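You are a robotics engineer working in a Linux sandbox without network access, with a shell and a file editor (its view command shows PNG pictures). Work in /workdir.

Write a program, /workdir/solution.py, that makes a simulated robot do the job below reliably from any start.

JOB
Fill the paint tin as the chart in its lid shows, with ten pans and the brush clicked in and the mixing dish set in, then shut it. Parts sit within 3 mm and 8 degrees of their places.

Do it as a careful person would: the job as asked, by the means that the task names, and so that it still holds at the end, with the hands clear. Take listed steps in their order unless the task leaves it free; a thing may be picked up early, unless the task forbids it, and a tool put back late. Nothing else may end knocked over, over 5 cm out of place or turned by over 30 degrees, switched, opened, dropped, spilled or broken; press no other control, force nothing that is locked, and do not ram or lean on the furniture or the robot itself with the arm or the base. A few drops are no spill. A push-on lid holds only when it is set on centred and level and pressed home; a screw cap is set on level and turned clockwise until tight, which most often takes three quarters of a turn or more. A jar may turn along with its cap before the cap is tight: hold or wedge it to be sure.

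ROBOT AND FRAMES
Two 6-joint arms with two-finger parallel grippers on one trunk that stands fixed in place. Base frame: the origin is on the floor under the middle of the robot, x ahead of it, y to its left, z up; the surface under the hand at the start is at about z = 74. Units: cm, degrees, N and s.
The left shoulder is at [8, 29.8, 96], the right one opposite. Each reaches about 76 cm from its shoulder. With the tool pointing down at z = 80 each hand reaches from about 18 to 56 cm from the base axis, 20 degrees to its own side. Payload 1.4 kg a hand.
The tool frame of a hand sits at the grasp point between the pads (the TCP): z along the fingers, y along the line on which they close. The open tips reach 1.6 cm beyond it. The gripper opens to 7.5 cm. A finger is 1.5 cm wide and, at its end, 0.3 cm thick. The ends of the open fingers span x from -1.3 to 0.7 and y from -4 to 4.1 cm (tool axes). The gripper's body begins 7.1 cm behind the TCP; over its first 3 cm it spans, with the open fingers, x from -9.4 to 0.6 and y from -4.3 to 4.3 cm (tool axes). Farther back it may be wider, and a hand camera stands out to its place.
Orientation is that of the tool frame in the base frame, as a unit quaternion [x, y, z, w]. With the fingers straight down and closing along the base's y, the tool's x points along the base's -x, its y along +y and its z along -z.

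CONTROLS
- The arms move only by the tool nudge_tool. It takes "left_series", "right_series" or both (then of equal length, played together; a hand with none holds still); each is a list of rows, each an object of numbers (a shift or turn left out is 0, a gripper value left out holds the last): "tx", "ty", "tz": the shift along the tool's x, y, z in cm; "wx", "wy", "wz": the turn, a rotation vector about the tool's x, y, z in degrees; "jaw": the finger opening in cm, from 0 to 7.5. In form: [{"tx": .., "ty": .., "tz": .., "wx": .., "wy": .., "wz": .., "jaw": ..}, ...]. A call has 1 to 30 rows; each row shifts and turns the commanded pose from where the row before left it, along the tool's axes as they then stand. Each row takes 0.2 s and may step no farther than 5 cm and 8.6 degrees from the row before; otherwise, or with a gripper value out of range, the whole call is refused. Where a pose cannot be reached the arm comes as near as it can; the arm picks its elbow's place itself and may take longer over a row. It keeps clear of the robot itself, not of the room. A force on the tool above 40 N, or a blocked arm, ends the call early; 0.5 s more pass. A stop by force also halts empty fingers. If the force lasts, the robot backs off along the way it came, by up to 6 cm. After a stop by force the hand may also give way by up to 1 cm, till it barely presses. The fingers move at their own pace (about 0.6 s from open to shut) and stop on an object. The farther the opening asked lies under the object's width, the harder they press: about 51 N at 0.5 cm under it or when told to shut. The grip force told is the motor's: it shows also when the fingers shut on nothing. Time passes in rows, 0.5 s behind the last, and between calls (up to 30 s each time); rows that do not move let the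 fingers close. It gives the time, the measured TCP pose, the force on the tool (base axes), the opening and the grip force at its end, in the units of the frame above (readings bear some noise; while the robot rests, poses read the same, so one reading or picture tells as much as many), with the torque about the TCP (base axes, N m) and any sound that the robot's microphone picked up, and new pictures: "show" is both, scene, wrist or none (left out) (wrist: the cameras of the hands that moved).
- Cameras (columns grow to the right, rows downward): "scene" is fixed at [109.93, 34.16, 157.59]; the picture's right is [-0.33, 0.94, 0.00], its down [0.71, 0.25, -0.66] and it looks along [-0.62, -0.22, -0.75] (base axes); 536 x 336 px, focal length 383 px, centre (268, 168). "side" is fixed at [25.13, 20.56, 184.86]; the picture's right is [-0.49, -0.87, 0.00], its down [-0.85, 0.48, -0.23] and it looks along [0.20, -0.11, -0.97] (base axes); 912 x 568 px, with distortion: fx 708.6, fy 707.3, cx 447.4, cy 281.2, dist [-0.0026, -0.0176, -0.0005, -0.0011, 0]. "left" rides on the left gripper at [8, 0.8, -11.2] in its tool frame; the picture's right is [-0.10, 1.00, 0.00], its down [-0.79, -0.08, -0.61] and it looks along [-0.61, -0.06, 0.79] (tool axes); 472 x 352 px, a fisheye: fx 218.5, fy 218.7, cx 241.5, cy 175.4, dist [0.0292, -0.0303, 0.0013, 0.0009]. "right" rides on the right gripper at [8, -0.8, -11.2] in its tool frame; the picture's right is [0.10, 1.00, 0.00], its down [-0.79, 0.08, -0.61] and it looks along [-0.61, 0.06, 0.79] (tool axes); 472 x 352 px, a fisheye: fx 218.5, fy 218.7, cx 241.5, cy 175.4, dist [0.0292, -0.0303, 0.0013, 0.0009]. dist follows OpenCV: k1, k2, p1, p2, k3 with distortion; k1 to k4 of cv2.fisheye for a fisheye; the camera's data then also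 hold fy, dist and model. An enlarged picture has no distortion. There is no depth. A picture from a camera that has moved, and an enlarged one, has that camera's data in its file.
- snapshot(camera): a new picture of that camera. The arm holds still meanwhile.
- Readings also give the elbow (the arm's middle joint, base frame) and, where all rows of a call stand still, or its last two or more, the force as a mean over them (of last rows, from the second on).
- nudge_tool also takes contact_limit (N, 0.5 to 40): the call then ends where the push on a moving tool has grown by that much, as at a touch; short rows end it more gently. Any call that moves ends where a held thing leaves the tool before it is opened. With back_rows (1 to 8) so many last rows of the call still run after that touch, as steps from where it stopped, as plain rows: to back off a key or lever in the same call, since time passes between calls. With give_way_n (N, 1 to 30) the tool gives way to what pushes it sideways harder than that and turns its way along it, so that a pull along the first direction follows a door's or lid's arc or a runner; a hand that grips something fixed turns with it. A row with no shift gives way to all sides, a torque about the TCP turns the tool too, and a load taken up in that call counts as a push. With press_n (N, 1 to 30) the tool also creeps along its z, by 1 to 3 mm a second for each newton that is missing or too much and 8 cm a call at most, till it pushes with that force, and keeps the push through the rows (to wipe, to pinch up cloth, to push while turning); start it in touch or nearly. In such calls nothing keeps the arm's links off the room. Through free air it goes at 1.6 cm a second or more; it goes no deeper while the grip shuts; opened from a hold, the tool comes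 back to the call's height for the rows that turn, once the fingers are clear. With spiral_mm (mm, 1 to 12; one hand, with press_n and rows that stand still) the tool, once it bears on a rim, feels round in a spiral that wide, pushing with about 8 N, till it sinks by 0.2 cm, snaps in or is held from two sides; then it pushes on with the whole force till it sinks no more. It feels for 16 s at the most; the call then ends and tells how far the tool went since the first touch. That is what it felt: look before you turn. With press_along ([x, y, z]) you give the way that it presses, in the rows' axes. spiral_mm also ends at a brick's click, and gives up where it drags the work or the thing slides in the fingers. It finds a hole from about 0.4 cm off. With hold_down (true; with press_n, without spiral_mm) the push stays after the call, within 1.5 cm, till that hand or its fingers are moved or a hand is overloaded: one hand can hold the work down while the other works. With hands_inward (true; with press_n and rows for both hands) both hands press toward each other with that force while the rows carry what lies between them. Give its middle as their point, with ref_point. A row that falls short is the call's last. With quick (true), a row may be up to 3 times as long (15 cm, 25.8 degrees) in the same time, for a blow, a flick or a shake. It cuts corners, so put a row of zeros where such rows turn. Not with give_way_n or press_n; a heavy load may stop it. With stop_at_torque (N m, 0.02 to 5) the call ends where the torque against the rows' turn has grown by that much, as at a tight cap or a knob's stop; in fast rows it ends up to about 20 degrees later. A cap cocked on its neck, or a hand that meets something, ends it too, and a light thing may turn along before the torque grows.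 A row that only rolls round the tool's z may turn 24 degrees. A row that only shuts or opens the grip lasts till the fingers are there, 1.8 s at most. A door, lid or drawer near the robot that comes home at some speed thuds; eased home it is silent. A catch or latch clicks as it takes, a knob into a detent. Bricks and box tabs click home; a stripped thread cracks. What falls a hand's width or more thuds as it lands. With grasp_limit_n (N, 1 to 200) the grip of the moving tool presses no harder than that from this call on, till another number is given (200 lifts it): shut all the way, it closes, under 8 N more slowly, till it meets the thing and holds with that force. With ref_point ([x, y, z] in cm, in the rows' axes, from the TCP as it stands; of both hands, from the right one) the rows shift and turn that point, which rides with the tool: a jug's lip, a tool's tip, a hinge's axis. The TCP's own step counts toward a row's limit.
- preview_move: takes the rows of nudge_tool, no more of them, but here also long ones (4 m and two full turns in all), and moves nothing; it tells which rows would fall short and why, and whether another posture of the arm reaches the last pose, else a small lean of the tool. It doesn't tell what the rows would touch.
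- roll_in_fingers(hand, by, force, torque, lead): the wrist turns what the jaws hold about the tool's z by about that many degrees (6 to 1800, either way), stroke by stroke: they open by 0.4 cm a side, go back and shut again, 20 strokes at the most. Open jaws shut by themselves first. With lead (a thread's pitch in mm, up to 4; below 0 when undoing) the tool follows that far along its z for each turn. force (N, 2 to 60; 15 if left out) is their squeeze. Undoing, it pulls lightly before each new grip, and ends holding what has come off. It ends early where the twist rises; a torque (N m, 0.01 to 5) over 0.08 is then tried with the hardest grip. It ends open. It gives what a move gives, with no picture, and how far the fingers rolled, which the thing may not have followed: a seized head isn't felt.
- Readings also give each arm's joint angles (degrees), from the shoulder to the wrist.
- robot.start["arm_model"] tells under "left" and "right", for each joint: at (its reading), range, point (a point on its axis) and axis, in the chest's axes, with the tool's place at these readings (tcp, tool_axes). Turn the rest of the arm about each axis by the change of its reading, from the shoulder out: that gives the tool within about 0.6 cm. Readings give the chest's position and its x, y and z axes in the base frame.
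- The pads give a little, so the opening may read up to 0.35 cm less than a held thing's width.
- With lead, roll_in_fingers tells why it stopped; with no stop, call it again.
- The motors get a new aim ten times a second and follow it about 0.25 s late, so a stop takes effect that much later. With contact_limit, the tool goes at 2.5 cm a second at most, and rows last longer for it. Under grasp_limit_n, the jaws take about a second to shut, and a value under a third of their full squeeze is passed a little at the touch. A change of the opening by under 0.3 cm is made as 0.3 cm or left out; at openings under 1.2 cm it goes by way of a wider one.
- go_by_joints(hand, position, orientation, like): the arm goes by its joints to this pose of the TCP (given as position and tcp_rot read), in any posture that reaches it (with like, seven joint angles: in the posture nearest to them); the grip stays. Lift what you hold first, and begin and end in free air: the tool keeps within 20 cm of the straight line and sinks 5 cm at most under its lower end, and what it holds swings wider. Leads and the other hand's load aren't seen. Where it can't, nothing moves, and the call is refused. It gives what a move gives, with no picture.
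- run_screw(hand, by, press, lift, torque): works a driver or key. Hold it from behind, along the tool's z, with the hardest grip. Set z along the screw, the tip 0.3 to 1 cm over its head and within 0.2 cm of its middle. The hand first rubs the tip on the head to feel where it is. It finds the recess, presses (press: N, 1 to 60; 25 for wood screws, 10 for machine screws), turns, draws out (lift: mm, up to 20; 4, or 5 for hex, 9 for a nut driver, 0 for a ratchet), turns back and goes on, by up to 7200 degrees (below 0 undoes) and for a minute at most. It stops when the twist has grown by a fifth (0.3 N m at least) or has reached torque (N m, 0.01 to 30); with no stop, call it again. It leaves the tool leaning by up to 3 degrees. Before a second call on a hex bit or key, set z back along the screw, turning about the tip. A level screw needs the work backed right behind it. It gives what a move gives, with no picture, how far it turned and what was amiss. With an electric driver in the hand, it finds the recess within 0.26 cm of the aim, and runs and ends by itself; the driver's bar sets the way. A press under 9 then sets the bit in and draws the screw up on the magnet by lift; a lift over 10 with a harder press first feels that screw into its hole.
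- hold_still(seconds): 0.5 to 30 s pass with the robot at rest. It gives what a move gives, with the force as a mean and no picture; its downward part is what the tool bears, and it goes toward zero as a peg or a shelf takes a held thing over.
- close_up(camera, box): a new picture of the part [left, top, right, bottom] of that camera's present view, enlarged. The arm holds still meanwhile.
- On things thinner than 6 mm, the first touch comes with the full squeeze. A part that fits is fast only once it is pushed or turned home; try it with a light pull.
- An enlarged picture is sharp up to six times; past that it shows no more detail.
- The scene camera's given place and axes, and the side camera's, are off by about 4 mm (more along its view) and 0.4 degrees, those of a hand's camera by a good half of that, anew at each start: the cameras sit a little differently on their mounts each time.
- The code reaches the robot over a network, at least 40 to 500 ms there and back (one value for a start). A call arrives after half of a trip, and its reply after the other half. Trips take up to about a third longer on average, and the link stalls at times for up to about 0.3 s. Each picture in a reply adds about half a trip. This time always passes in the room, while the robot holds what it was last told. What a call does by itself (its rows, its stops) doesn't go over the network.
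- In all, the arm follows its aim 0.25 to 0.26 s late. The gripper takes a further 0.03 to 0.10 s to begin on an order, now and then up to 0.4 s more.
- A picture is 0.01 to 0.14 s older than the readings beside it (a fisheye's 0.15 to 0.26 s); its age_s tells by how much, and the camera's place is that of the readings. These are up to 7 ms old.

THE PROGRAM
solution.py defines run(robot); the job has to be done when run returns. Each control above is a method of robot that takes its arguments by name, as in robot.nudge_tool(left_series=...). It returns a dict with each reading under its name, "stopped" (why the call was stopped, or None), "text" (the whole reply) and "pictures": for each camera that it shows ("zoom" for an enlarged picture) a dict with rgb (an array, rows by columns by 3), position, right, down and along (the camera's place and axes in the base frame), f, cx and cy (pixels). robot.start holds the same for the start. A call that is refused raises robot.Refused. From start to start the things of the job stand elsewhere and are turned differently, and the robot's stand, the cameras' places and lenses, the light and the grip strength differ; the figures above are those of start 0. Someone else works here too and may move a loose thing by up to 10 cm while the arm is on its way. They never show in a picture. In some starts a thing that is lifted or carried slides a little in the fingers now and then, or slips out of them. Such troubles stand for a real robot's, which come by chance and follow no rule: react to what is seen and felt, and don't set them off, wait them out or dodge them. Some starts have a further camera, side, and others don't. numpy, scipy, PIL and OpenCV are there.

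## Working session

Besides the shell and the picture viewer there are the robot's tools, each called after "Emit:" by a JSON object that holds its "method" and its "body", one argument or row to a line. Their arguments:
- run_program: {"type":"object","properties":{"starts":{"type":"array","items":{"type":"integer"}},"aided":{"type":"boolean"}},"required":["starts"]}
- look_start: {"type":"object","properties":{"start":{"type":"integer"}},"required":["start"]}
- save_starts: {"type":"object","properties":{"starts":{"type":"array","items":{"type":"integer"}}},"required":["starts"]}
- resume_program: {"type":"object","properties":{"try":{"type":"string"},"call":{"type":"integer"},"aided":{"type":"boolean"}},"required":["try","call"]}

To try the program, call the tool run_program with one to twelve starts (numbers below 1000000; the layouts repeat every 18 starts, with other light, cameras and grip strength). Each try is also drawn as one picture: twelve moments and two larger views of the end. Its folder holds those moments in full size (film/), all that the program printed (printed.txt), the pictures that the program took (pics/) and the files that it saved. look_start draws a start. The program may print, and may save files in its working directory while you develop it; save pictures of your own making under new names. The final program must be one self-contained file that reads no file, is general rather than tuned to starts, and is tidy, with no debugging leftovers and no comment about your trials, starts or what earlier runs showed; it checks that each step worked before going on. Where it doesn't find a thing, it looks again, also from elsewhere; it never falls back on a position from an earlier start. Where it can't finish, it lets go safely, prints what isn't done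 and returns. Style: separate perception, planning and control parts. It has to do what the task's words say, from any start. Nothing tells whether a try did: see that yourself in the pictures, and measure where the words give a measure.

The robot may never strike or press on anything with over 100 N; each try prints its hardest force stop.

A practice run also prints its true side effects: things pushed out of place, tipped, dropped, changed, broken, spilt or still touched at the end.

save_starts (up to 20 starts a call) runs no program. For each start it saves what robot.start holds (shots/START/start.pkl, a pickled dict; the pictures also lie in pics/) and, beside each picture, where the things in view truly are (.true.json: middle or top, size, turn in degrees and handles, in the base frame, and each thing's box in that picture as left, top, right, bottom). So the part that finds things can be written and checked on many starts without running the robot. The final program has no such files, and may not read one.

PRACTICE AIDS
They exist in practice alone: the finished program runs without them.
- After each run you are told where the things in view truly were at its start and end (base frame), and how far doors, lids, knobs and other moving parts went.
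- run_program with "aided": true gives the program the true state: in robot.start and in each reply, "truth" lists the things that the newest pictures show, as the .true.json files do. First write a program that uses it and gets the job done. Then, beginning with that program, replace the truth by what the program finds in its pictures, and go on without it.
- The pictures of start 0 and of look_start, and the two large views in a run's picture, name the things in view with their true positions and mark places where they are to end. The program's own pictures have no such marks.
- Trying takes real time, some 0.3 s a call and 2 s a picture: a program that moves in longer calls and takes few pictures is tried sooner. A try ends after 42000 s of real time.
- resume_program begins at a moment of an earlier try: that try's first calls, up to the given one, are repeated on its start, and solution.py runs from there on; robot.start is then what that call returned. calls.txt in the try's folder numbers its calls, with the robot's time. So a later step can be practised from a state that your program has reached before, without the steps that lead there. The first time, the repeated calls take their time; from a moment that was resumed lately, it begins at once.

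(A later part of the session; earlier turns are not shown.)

View /workdir/v/side0.png

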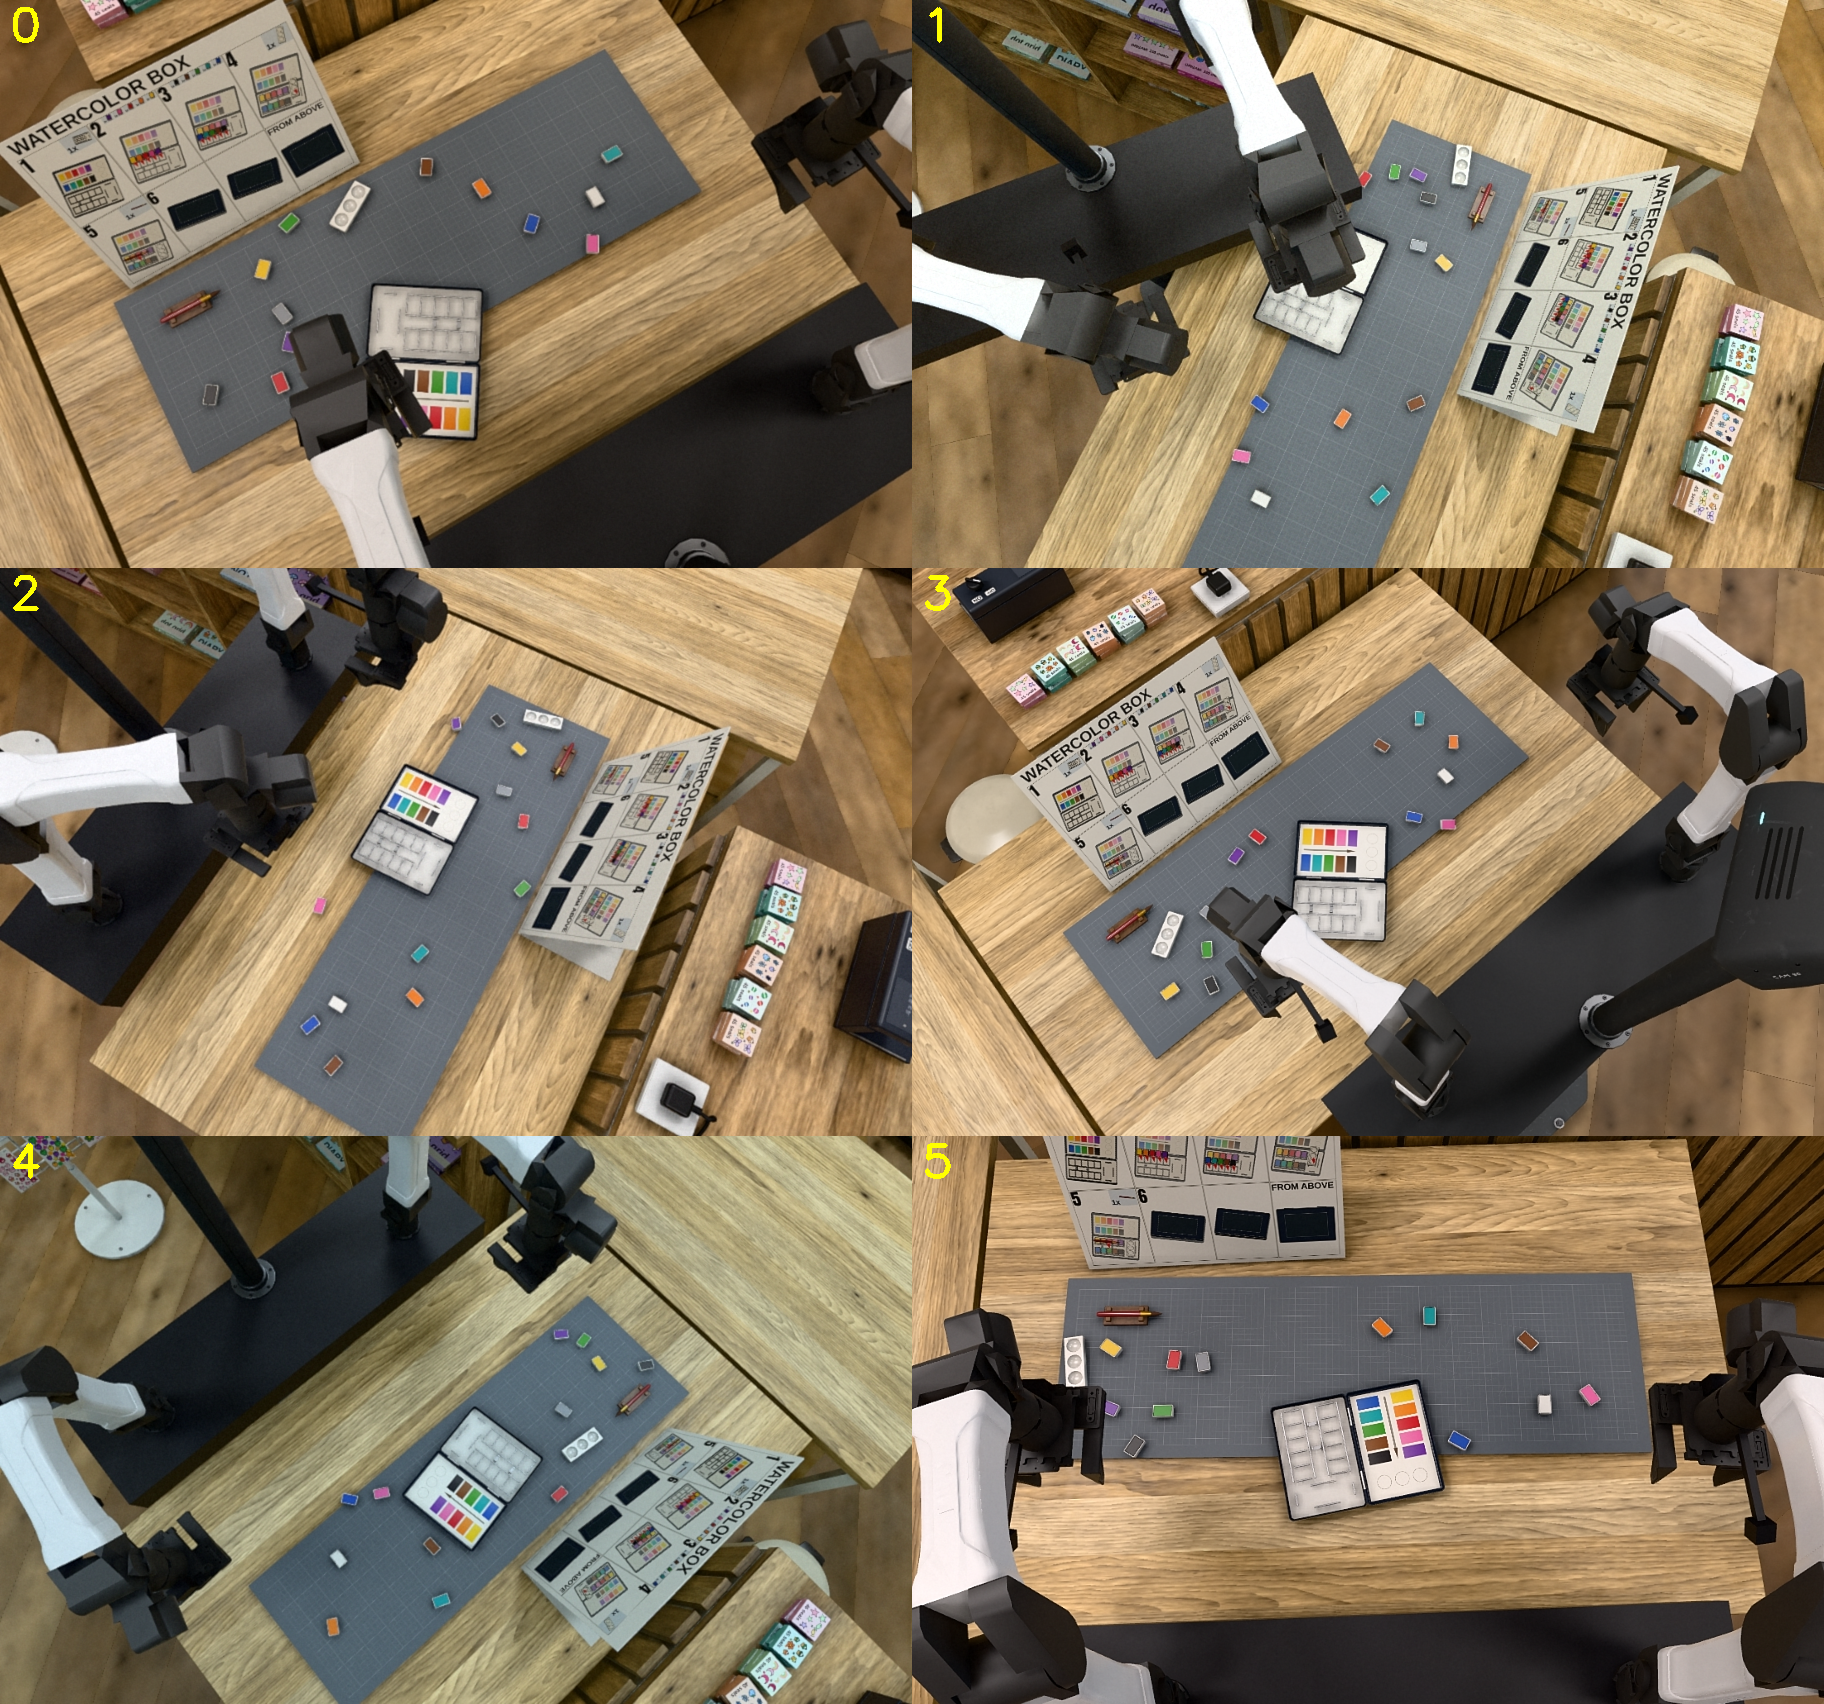

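View /workdir/v/side1.png

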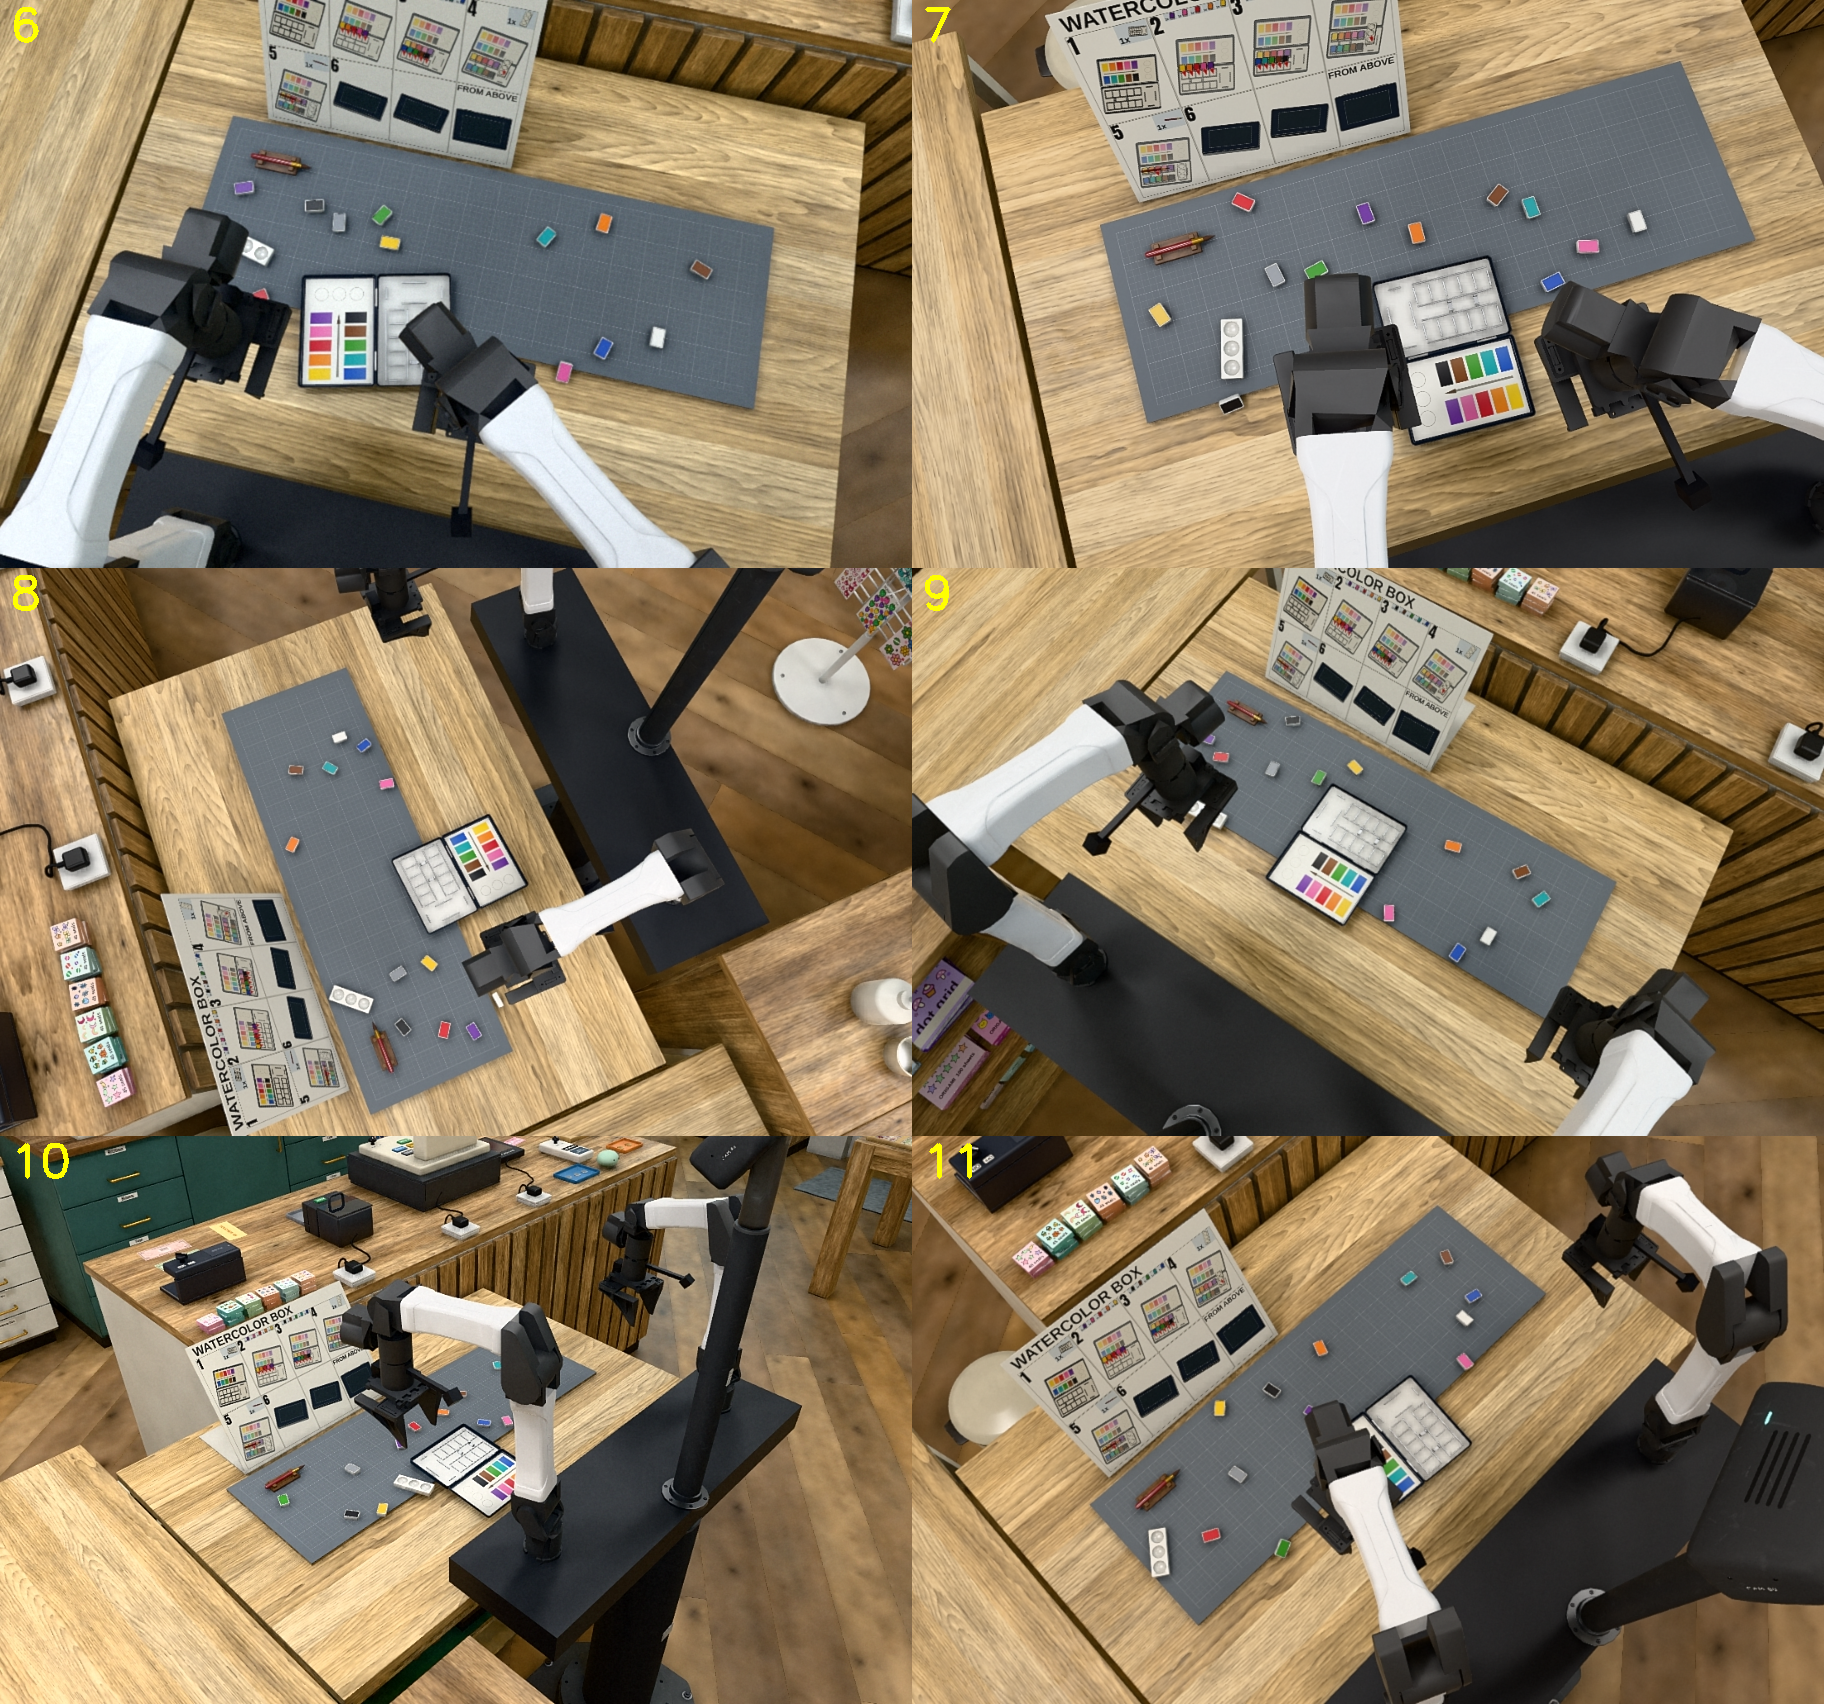

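View /workdir/v/side2.png

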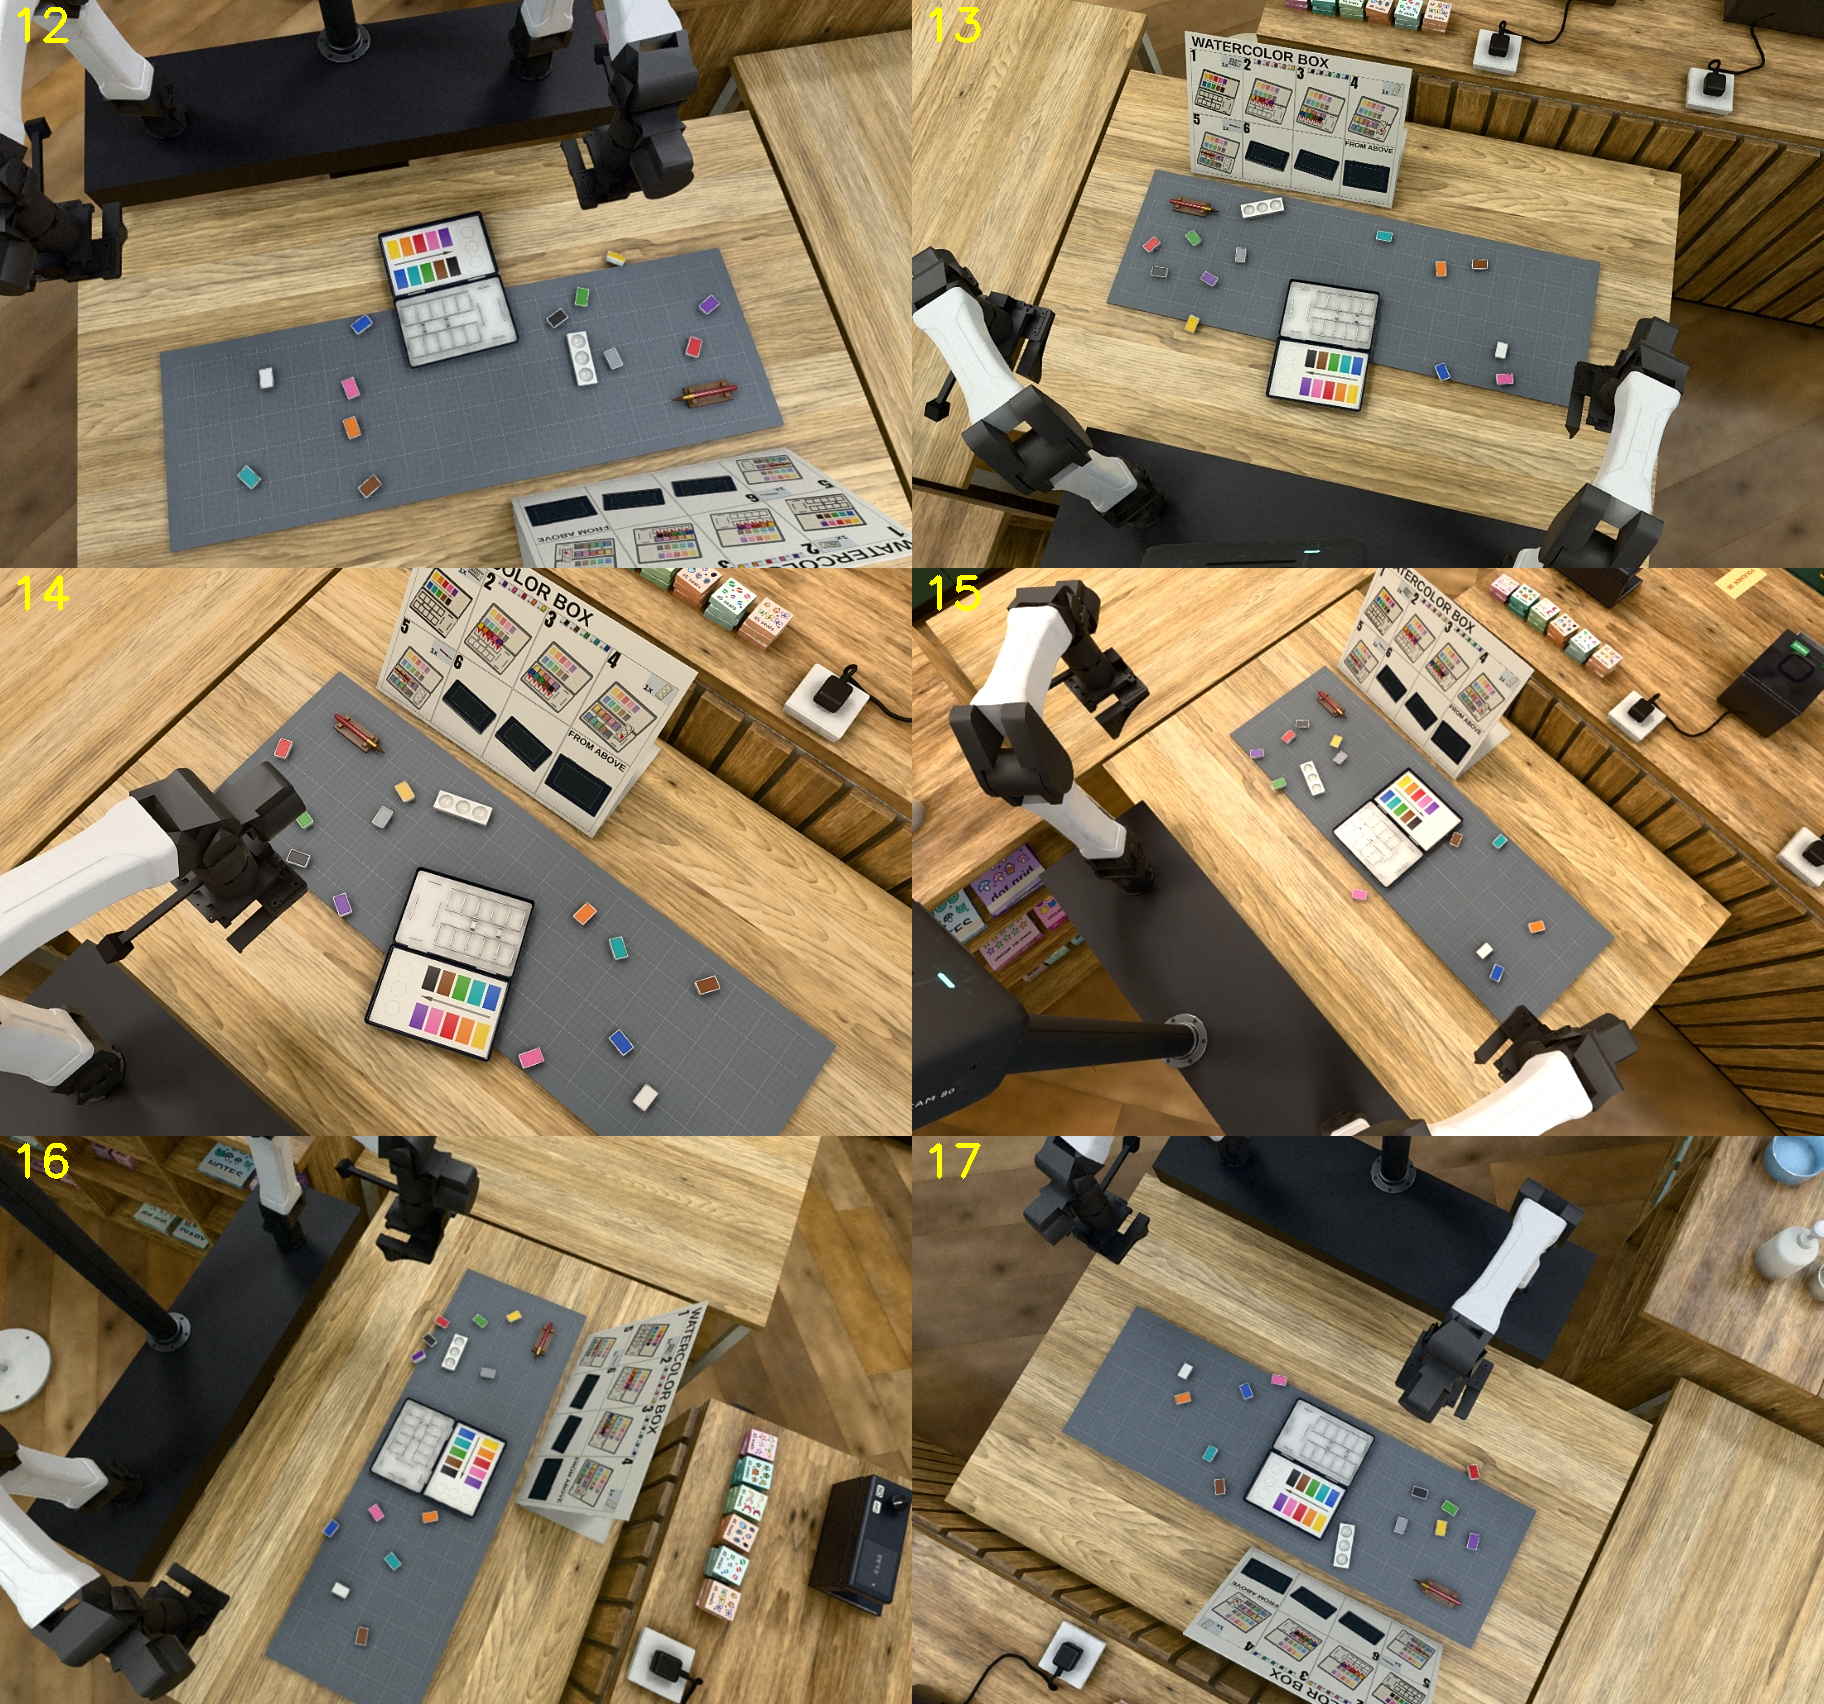

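```bash
cd /workdir && cat > truth.py <<'E'
import json,glob
def truth(i):
    d={}
    for f in sorted(glob.glob(f'shots/{i}/pics/*.true.json')):
        for t in json.load(open(f))['things']:
            d[t['name']]=t
    return d
E
python3 -c "
from truth import *
for i in range(18):
    d=truth(i)
    t=d['paint tin']; l=d['paint tin lid']
    print(i,'tin',t['centre'],t['yaw'],t['tilt'],t['foot_top_z'],'lid',l['centre'],l['now'], 'dish',d['mixing dish']['centre'],d['mixing dish']['yaw'],d['mixing dish']['tilt'],'brush',d['pocket brush']['centre'],d['pocket brush']['yaw'],len(d))
    print('    ',' '.join(f\"{k.split()[0]}({v['centre'][0]:.0f},{v['centre'][1]:.0f}\"+(f\" z{v['centre'][2]} tilt{v['tilt']}\" if v['tilt'] or v['centre'][2]!=75.3 else '')+')' for k,v in sorted(d.items()) if 'pan' in k))
    print('    ',[k for k in d if 'pan' not in k and k not in ('paint tin','paint tin lid','mixing dish','pocket brush')])
"
```

```text
0 tin [43.9, 14.4, 75.4] 58.0 0 [74.8, 76.1] lid [33.9, 20.7, 75.4] 180.0 dish [66.7, 15.8, 75.3] 33.0 0 brush [64.2, 45.2, 75.8] -90.0 16
     black(50,48) blue(50,-8) brown(67,2) green(69,26) grey(56,33) orange(59,-4) pink(42,-15) purple(52,34) red(47,38) teal(54,-26) white(49,-20) yellow(64,33)
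     []
1 tin [31.2, 26.7, 75.4] 45.0 0 [74.8, 76.1] lid [22.9, 35.0, 75.4] 180.0 dish [15.8, 64.7, 75.3] 59.0 0 brush [25.2, 64.5, 75.8] -46.0 16
     black(20,56) blue(44,12) brown(55,38) green(12,52) grey(28,50) orange(52,25) pink(52,6) purple(15,56) red(11,46) teal(67,26) yellow(33,53)
     ['grey work mat']
2 tin [44.2, 6.5, 75.4] 2.0 0 [74.8, 76.1] lid [43.8, 18.3, 75.4] 180.0 dish [56.0, 47.8, 75.3] -77.0 0 brush [64.2, 40.2, 75.8] -90.0 16
     black(47,43) blue(46,-30) brown(54,-34) green(69,11) grey(56,28) orange(60,-17) pink(35,-11 z74.5 tilt0) purple(40,38 z74.9 tilt17) red(63,24) teal(57,-10) white(49,-25) yellow(54,39)
     []
3 tin [41.1, 19.2, 75.4] -133.0 0 [74.8, 76.1] lid [49.8, 11.2, 75.4] 180.0 dish [57.8, 46.3, 75.3] -148.0 0 brush [64.2, 50.2, 75.8] -90.0 16
     black(45,46) blue(46,-4) brown(62,-10) green(51,42) grey(56,38) orange(53,-21) pink(41,-8 z75.2 tilt30) purple(62,27) red(62,22) teal(62,-20) white(49,-15) yellow(49,52)
     []Traceback (most recent call last):
  File "<string>", line 5, in <module>
    t=d['paint tin']; l=d['paint tin lid']
                        ~^^^^^^^^^^^^^^^^^
KeyError: 'paint tin lid'
```

```bash
cd /workdir && python3 -c "
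from truth import *
for i in range(18):
    d=truth(i)
    t=d['paint tin']; l=d.get('paint tin lid',{})
    g=lambda n,k:d.get(n,{}).get(k)
    print(i,'tin',t['centre'],t['yaw'],t['tilt'],t['foot_top_z'],'lid',l.get('centre'),l.get('now'), 'dish',g('mixing dish','centre'),g('mixing dish','yaw'),g('mixing dish','tilt'),'brush',d['pocket brush']['centre'],d['pocket brush']['yaw'],len(d))
    if i>3: print('    ',' '.join(f\"{k.split()[0]}({v['centre'][0]:.0f},{v['centre'][1]:.0f}\"+(f\" z{v['centre'][2]} tilt{v['tilt']}\" if v['tilt'] or v['centre'][2]!=75.3 else '')+')' for k,v in sorted(d.items()) if 'pan' in k))
    e=[v for k,v in d.items() if 'pan' not in k and k not in ('paint tin','paint tin lid','mixing dish','pocket brush')]
    if e: print(e)
"
```

```text
0 tin [43.9, 14.4, 75.4] 58.0 0 [74.8, 76.1] lid [33.9, 20.7, 75.4] 180.0 dish [66.7, 15.8, 75.3] 33.0 0 brush [64.2, 45.2, 75.8] -90.0 16
1 tin [31.2, 26.7, 75.4] 45.0 0 [74.8, 76.1] lid [22.9, 35.0, 75.4] 180.0 dish [15.8, 64.7, 75.3] 59.0 0 brush [25.2, 64.5, 75.8] -46.0 16
[{'name': 'grey work mat', 'centre': [43.9, 33.6, 74.4], 'size': [92.0, 30.0, 0.8], 'yaw': -46.0, 'tilt': 0, 'foot_top_z': [74.0, 74.8], 'box': [267, 119, 619, 580]}]
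2 tin [44.2, 6.5, 75.4] 2.0 0 [74.8, 76.1] lid [43.8, 18.3, 75.4] 180.0 dish [56.0, 47.8, 75.3] -77.0 0 brush [64.2, 40.2, 75.8] -90.0 16
3 tin [41.1, 19.2, 75.4] -133.0 0 [74.8, 76.1] lid [49.8, 11.2, 75.4] 180.0 dish [57.8, 46.3, 75.3] -148.0 0 brush [64.2, 50.2, 75.8] -90.0 16
4 tin [51.7, 12.9, 75.4] -170.0 0 [74.8, 76.1] lid None None dish [62.6, 27.9, 75.3] -6.0 0 brush [63.1, 42.1, 75.8] -90.0 16
     black(60,50) blue(40,-14) brown(57,-8) green(47,44) grey(55,30) orange(56,-31) pink(43,-9) purple(43,42) red(67,17) teal(66,-13) white(47,-23) yellow(53,43)
[{'name': 'brush rest', 'centre': [63.1, 42.9, 75.4], 'size': [7.0, 3.2, 1.2], 'yaw': -90.0, 'tilt': 0, 'foot_top_z': [74.8, 76.0], 'box': [616, 247, 652, 280]}]
5 tin [39.6, 10.4, 75.4] -171.0 0 [74.8, 76.1] lid None None dish [56.0, 48.1, 75.3] 96.0 0 brush [63.7, 39.8, 75.8] -91.0 16
     black(42,38) blue(41,-11) brown(57,-23) green(48,34) grey(55,28) orange(60,-0) pink(48,-32) purple(48,42) red(56,33) teal(62,-8) white(46,-25) yellow(58,43)
[{'name': 'brush rest', 'centre': [63.7, 40.6, 75.4], 'size': [7.0, 3.2, 1.2], 'yaw': -91.0, 'tilt': 0, 'foot_top_z': [74.8, 76.0], 'box': [191, 169, 237, 190]}]
6 tin [41.7, 12.4, 75.4] 14.0 0 [74.8, 76.1] lid [38.9, 23.9, 75.4] 180.0 dish [48.9, 41.6, 75.3] 166.0 0 brush [64.2, 40.2, 75.8] -90.0 16
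     black(58,33) blue(45,-17) brown(61,-30) green(59,22) orange(65,-14) pink(40,-12 z75.0 tilt24) purple(58,45) red(41,38) teal(61,-5) white(49,-25) yellow(54,19)
[{'name': 'grey work mat', 'centre': [56.0, 5.0, 74.4], 'size': [92.0, 30.0, 0.8], 'yaw': -90.0, 'tilt': 0, 'foot_top_z': [74.0, 74.8], 'box': [202, 116, 774, 410]}]
7 tin [44.6, 6.8, 75.4] 87.0 0 [74.8, 76.1] lid [32.8, 7.4, 75.4] 180.0 dish [47.6, 36.9, 75.3] 76.0 0 brush [64.2, 40.2, 75.8] -90.0 16
     black(40,39 z74.9 tilt38) blue(44,-10) brown(58,-6) green(55,22) grey(56,28) orange(56,7) pink(47,-16) purple(61,13) red(68,30) teal(55,-10) white(49,-25) yellow(55,46)
8 tin [47.2, 9.3, 75.6] 94.0 5 [74.4, 76.8] lid [35.5, 8.5, 74.7] 178.7 dish [71.5, 24.3, 75.3] 48.0 0 brush [69.2, 35.2, 75.8] -90.0 16
     black(64,33) blue(49,-26) brown(65,-26) green(45,36 z74.9 tilt90) grey(61,23) orange(72,-10) pink(48,-16) purple(52,40) red(57,37) teal(58,-24) white(54,-30) yellow(54,24)
9 tin [52.9, 8.9, 75.4] 91.0 0 [74.8, 76.1] lid [41.1, 8.7, 75.4] 180.0 dish [39.7, 35.2, 75.3] 6.0 0 brush [62.7, 41.8, 75.8] -89.0 16
     black(66,33) blue(43,-20) brown(62,-23) green(58,21) grey(55,30) orange(60,-9) pink(42,-6) purple(53,45) red(51,40) teal(60,-28) white(48,-23) yellow(64,16)
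10 tin [43.0, 14.1, 75.6] 91.0 4 [74.5, 76.7] lid [31.3, 13.8, 74.7] 180.0 dish [42.7, 27.3, 75.3] 112.0 0 brush [64.2, 45.2, 75.8] -90.0 16
     black(45,42) blue(47,1) brown(59,-3) green(59,50) grey(56,33) orange(56,5) pink(43,-3) purple(55,20) red(57,14) teal(61,-19) white(49,-20) yellow(42,37)
11 tin [39.3, -6.7, 75.3] -5.0 4 [74.0, 76.6] lid [40.3, 5.1, 75.4] 180.0 dish [55.2, 42.6, 75.3] -125.0 0 brush [64.2, 35.2, 75.8] -90.0 16
     black(64,8) blue(51,-35) brown(61,-38) green(40,27 z75.1 tilt29) grey(56,23) orange(64,-5) pink(42,-23) purple(55,5) red(51,34) teal(63,-28) white(49,-30) yellow(68,17)
12 tin [44.2, 9.9, 75.4] 94.0 0 [74.8, 76.1] lid [32.4, 9.1, 75.4] 180.0 dish [54.0, 27.9, 75.3] -92.0 0 brush [62.9, 44.7, 75.8] -89.0 16
     black(47,26) blue(42,-5) brown(67,-7) green(44,30) grey(55,33) orange(58,-8) pink(52,-8) purple(49,50) red(56,46) teal(62,-24) white(48,-20) yellow(38,38 z74.9 tilt35)
13 tin [47.7, 9.2, 75.4] 93.0 0 [74.8, 76.1] lid None None dish [66.7, 27.6, 75.3] 25.0 0 brush [64.0, 40.9, 75.8] -91.0 14
     black(49,44) blue(41,-14) brown(64,-17) green(57,39) orange(62,-10) pink(42,-25) purple(50,34) red(54,47) teal(66,2) white(48,-24) yellow(40,34 z75.1 tilt26)
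14 tin [50.7, 9.1, 75.4] 112.0 0 [74.8, 76.1] lid [39.8, 4.7, 75.4] 180.0 dish [64.3, 20.3, 75.3] 19.0 0 brush [63.8, 40.4, 75.8] -91.0 16
     black(43,34) blue(51,-18) brown(65,-23) green(48,38) grey(56,29) orange(62,-4) pink(42,-10) purple(42,24) red(55,48) teal(61,-10) white(47,-24) yellow(61,29)
15 tin [48.5, 7.0, 75.4] -90.0 0 [74.8, 76.1] lid None None dish [47.9, 28.5, 75.3] -20.0 0 brush [64.2, 40.2, 75.8] -90.0 14
     black(56,41) blue(47,-30) brown(62,-4) green(41,33) orange(60,-29) pink(38,1 z74.5 tilt0) purple(42,42) red(51,41) teal(68,-11) white(49,-25) yellow(58,32)
16 tin [48.5, 2.0, 75.4] -90.0 0 [74.8, 76.1] lid None None dish [47.5, 24.7, 75.3] 3.0 0 brush [64.2, 35.2, 75.8] -90.0 16
     black(41,25) blue(41,-20) brown(56,-35) green(50,34) grey(56,23) orange(58,-10) pink(48,-14) purple(41,21 z75.2 tilt28) red(42,30) teal(55,-21) white(49,-30) yellow(56,38)
[{'name': 'brush rest', 'centre': [64.2, 36.0, 75.4], 'size': [7.0, 3.2, 1.2], 'yaw': -90.0, 'tilt': 0, 'foot_top_z': [74.8, 76.0], 'box': [531, 188, 557, 220]}]
17 tin [48.5, 12.0, 75.4] -90.0 0 [74.8, 76.1] lid None None dish [64.7, 25.2, 75.3] -72.0 0 brush [64.2, 45.2, 75.8] -90.0 16
     black(49,34) blue(46,-7) brown(66,-2) green(49,40) grey(56,33) orange(54,-17) pink(41,-2) purple(52,47) red(40,41 z75.0 tilt19) teal(61,-7) white(49,-20) yellow(53,40)
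[{'name': 'grey work mat', 'centre': [56.0, 10.0, 74.4], 'size': [92.0, 30.0, 0.8], 'yaw': -90.0, 'tilt': 0, 'foot_top_z': [74.0, 74.8], 'box': [149, 170, 624, 513]}]
```

```bash
cd /workdir && cat > solution.py <<'E'
import numpy as np, pickle
def run(robot):
    print([m for m in dir(robot) if not m.startswith('_')])
    for box in ([0,0,200,190],[160,0,360,190],[70,150,260,300],[350,270,500,370],[150,270,240,340],[320,170,390,240]):
        r=robot.close_up(camera='side',box=box)
        p=r['pictures']['zoom']
        print(box,{a:(b if a!='rgb' else b.shape) for a,b in p.items()})
    print(r['text'])
    print(r.keys())
    r=robot.close_up(camera='left',box=[120,40,280,200])
    p=r['pictures']['zoom']
    print({a:(b if a!='rgb' else b.shape) for a,b in p.items()})
    print(r['text'])
    print(r.keys())
E
```

```text
(no output)
```

Emit:
{"method": "run_program", "body": {
  "starts": [0],
  "aided": true
}}

```text
start 0: the program ran to its end; ended at 2 s after 7 calls; force stops 0; side effects: none; picture: runs/002_start0/film.png
truly, at the start (base frame, cm): paint tin middle [43.9, 14.4, 75.4], turned 58.0 degrees; mixing dish middle [66.7, 15.8, 75.3], turned 33.0 degrees; yellow paint pan middle [64.1, 32.8, 75.3], turned -132.0 degrees; orange paint pan middle [58.9, -4.4, 75.3], turned -87.0 degrees; red paint pan middle [46.6, 38.3, 75.3], turned 85.0 degrees; pink paint pan middle [42.0, -15.2, 75.3], turned -122.0 degrees; purple paint pan middle [51.5, 34.2, 75.3], turned 50.0 degrees; blue paint pan middle [49.7, -8.4, 75.3], turned 43.0 degrees; teal paint pan middle [53.6, -26.2, 75.3], turned 0.0 degrees; green paint pan middle [69.0, 25.7, 75.3], turned -161.0 degrees; brown paint pan middle [66.6, 1.7, 75.3], turned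 -122.0 degrees; black paint pan middle [50.1, 48.4, 75.3], turned 55.0 degrees; pocket brush middle [64.2, 45.2, 75.8], turned -90.0 degrees; paint tin lid middle [33.9, 20.7, 75.4], turned to 180.0 degrees (shut 0.0, open 180.0); white paint pan middle [48.6, -19.8, 75.3], turned -91.0 degrees; grey paint pan middle [56.1, 33.3, 75.3], turned -80.0 degrees
truly, at the end (base frame, cm): paint tin middle [43.9, 14.4, 75.4], turned 58.0 degrees; mixing dish middle [66.7, 15.8, 75.3], turned 33.0 degrees; yellow paint pan middle [64.1, 32.8, 75.3], turned -132.0 degrees; orange paint pan middle [58.9, -4.4, 75.3], turned -87.0 degrees; red paint pan middle [46.6, 38.3, 75.3], turned 85.0 degrees; pink paint pan middle [42.0, -15.2, 75.3], turned -122.0 degrees; purple paint pan middle [51.5, 34.2, 75.3], turned 50.0 degrees; blue paint pan middle [49.7, -8.4, 75.3], turned 43.0 degrees; teal paint pan middle [53.6, -26.2, 75.3], turned 0.0 degrees; green paint pan middle [69.0, 25.7, 75.3], turned -161.0 degrees; brown paint pan middle [66.6, 1.7, 75.3], turned -122.0 degrees; black paint pan middle [50.1, 48.4, 75.3], turned 55.0 degrees; pocket brush middle [64.2, 45.2, 75.8], turned -90.0 degrees; paint tin lid middle [33.9, 20.7, 75.4], turned to 180.0 degrees (shut 0.0, open 180.0); white paint pan middle [48.6, -19.8, 75.3], turned -91.0 degrees; grey paint pan middle [56.1, 33.3, 75.3], turned -80.0 degrees
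truly, parts that move: paint tin lid turns from 0 (shut) to 180 (open) degrees: 180 at the start, 180 to 180 on the way, 180 at the end
['Refused', 'start']
[0, 0, 200, 190] {'position': array([ 25.13,  20.56, 184.86]), 'right': array([-0.4909, -0.8712,  0.    ]), 'down': array([-0.8481,  0.4779, -0.2289]), 'along': array([ 0.1995, -0.1124, -0.9734]), 'f': 2113.1, 'cx': 1403.0, 'cy': 843.7, 'age_s': 0.037, 'rgb': (572, 912, 3)}
[160, 0, 360, 190] {'position': array([ 25.13,  20.56, 184.86]), 'right': array([-0.4909, -0.8712,  0.    ]), 'down': array([-0.8481,  0.4779, -0.2289]), 'along': array([ 0.1995, -0.1124, -0.9734]), 'f': 2124.1, 'cx': 1017.7, 'cy': 845.1, 'age_s': 0.029, 'rgb': (572, 912, 3)}
[70, 150, 260, 300] {'position': array([ 25.13,  20.56, 184.86]), 'right': array([-0.4909, -0.8712,  0.    ]), 'down': array([-0.8481,  0.4779, -0.2289]), 'along': array([ 0.1995, -0.1124, -0.9734]), 'f': 2692.6, 'cx': 1529.3, 'cy': 499.4, 'age_s': 0.014, 'rgb': (572, 912, 3)}
[350, 270, 500, 370] {'position': array([ 25.13,  20.56, 184.86]), 'right': array([-0.4909, -0.8712,  0.    ]), 'down': array([-0.8481,  0.4779, -0.2289]), 'along': array([ 0.1995, -0.1124, -0.9734]), 'f': 4044.4, 'cx': 583.5, 'cy': 63.7, 'age_s': 0.033, 'rgb': (572, 912, 3)}
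[150, 270, 240, 340] {'position': array([ 25.13,  20.56, 184.86]), 'right': array([-0.4909, -0.8712,  0.    ]), 'down': array([-0.8481,  0.4779, -0.2289]), 'along': array([ 0.1995, -0.1124, -0.9734]), 'f': 5772.9, 'cx': 2511.2, 'cy': 91.0, 'age_s': 0.028, 'rgb': (572, 912, 3)}
[320, 170, 390, 240] {'position': array([ 25.13,  20.56, 184.86]), 'right': array([-0.4909, -0.8712,  0.    ]), 'down': array([-0.8481,  0.4779, -0.2289]), 'along': array([ 0.1995, -0.1124, -0.9734]), 'f': 5779.7, 'cx': 1208.9, 'cy': 908.0, 'age_s': 0.014, 'rgb': (572, 912, 3)}
8.16 times; it has an f, cx and cy of its own
dict_keys(['stopped', 'text', '8.16 times; it has an f, cx and cy of its own', 'truth', 'pictures'])
{'position': array([ 20.81,  28.07, 110.55]), 'right': array([0.1027, 0.9947, 0.002 ]), 'down': array([ 0.7866, -0.0825,  0.6119]), 'along': array([ 0.6089, -0.0612, -0.7909]), 'f': 505.6, 'cx': 367.9, 'cy': 408.6, 'age_s': 0.196, 'rgb': (472, 472, 3)}
2.31 times; it has an f, cx and cy of its own
dict_keys(['stopped', 'text', '2.31 times; it has an f, cx and cy of its own', 'truth', 'pictures'])
```

```bash
cd /workdir && ls -R runs/002_start0 && cat runs/002_start0/calls.txt; ls runs pics
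```

```text
runs/002_start0:
calls.txt
film
film.png
pics
printed.txt
solution.py

runs/002_start0/film:
00_0s.png
01_0s.png
02_0s.png
03_0s.png
04_0s.png
05_0s.png
06_2s.png
07_2s.png
08_2s.png
09_2s.png
10_2s.png
11_2s.png

runs/002_start0/pics:
000_left.json
000_left.png
000_right.json
000_right.png
000_scene.json
000_scene.png
000_side.json
000_side.png
001_zoom.json
001_zoom.png
002_zoom.json
002_zoom.png
003_zoom.json
003_zoom.png
004_zoom.json
004_zoom.png
005_zoom.json
005_zoom.png
006_zoom.json
006_zoom.png
007_zoom.json
007_zoom.png
1 0.1 s close_up
2 0.5 s close_up
3 0.8 s close_up
4 1.1 s close_up
5 1.5 s close_up
6 1.8 s close_up
7 2.1 s close_up
pics:

runs:
002_start0
```

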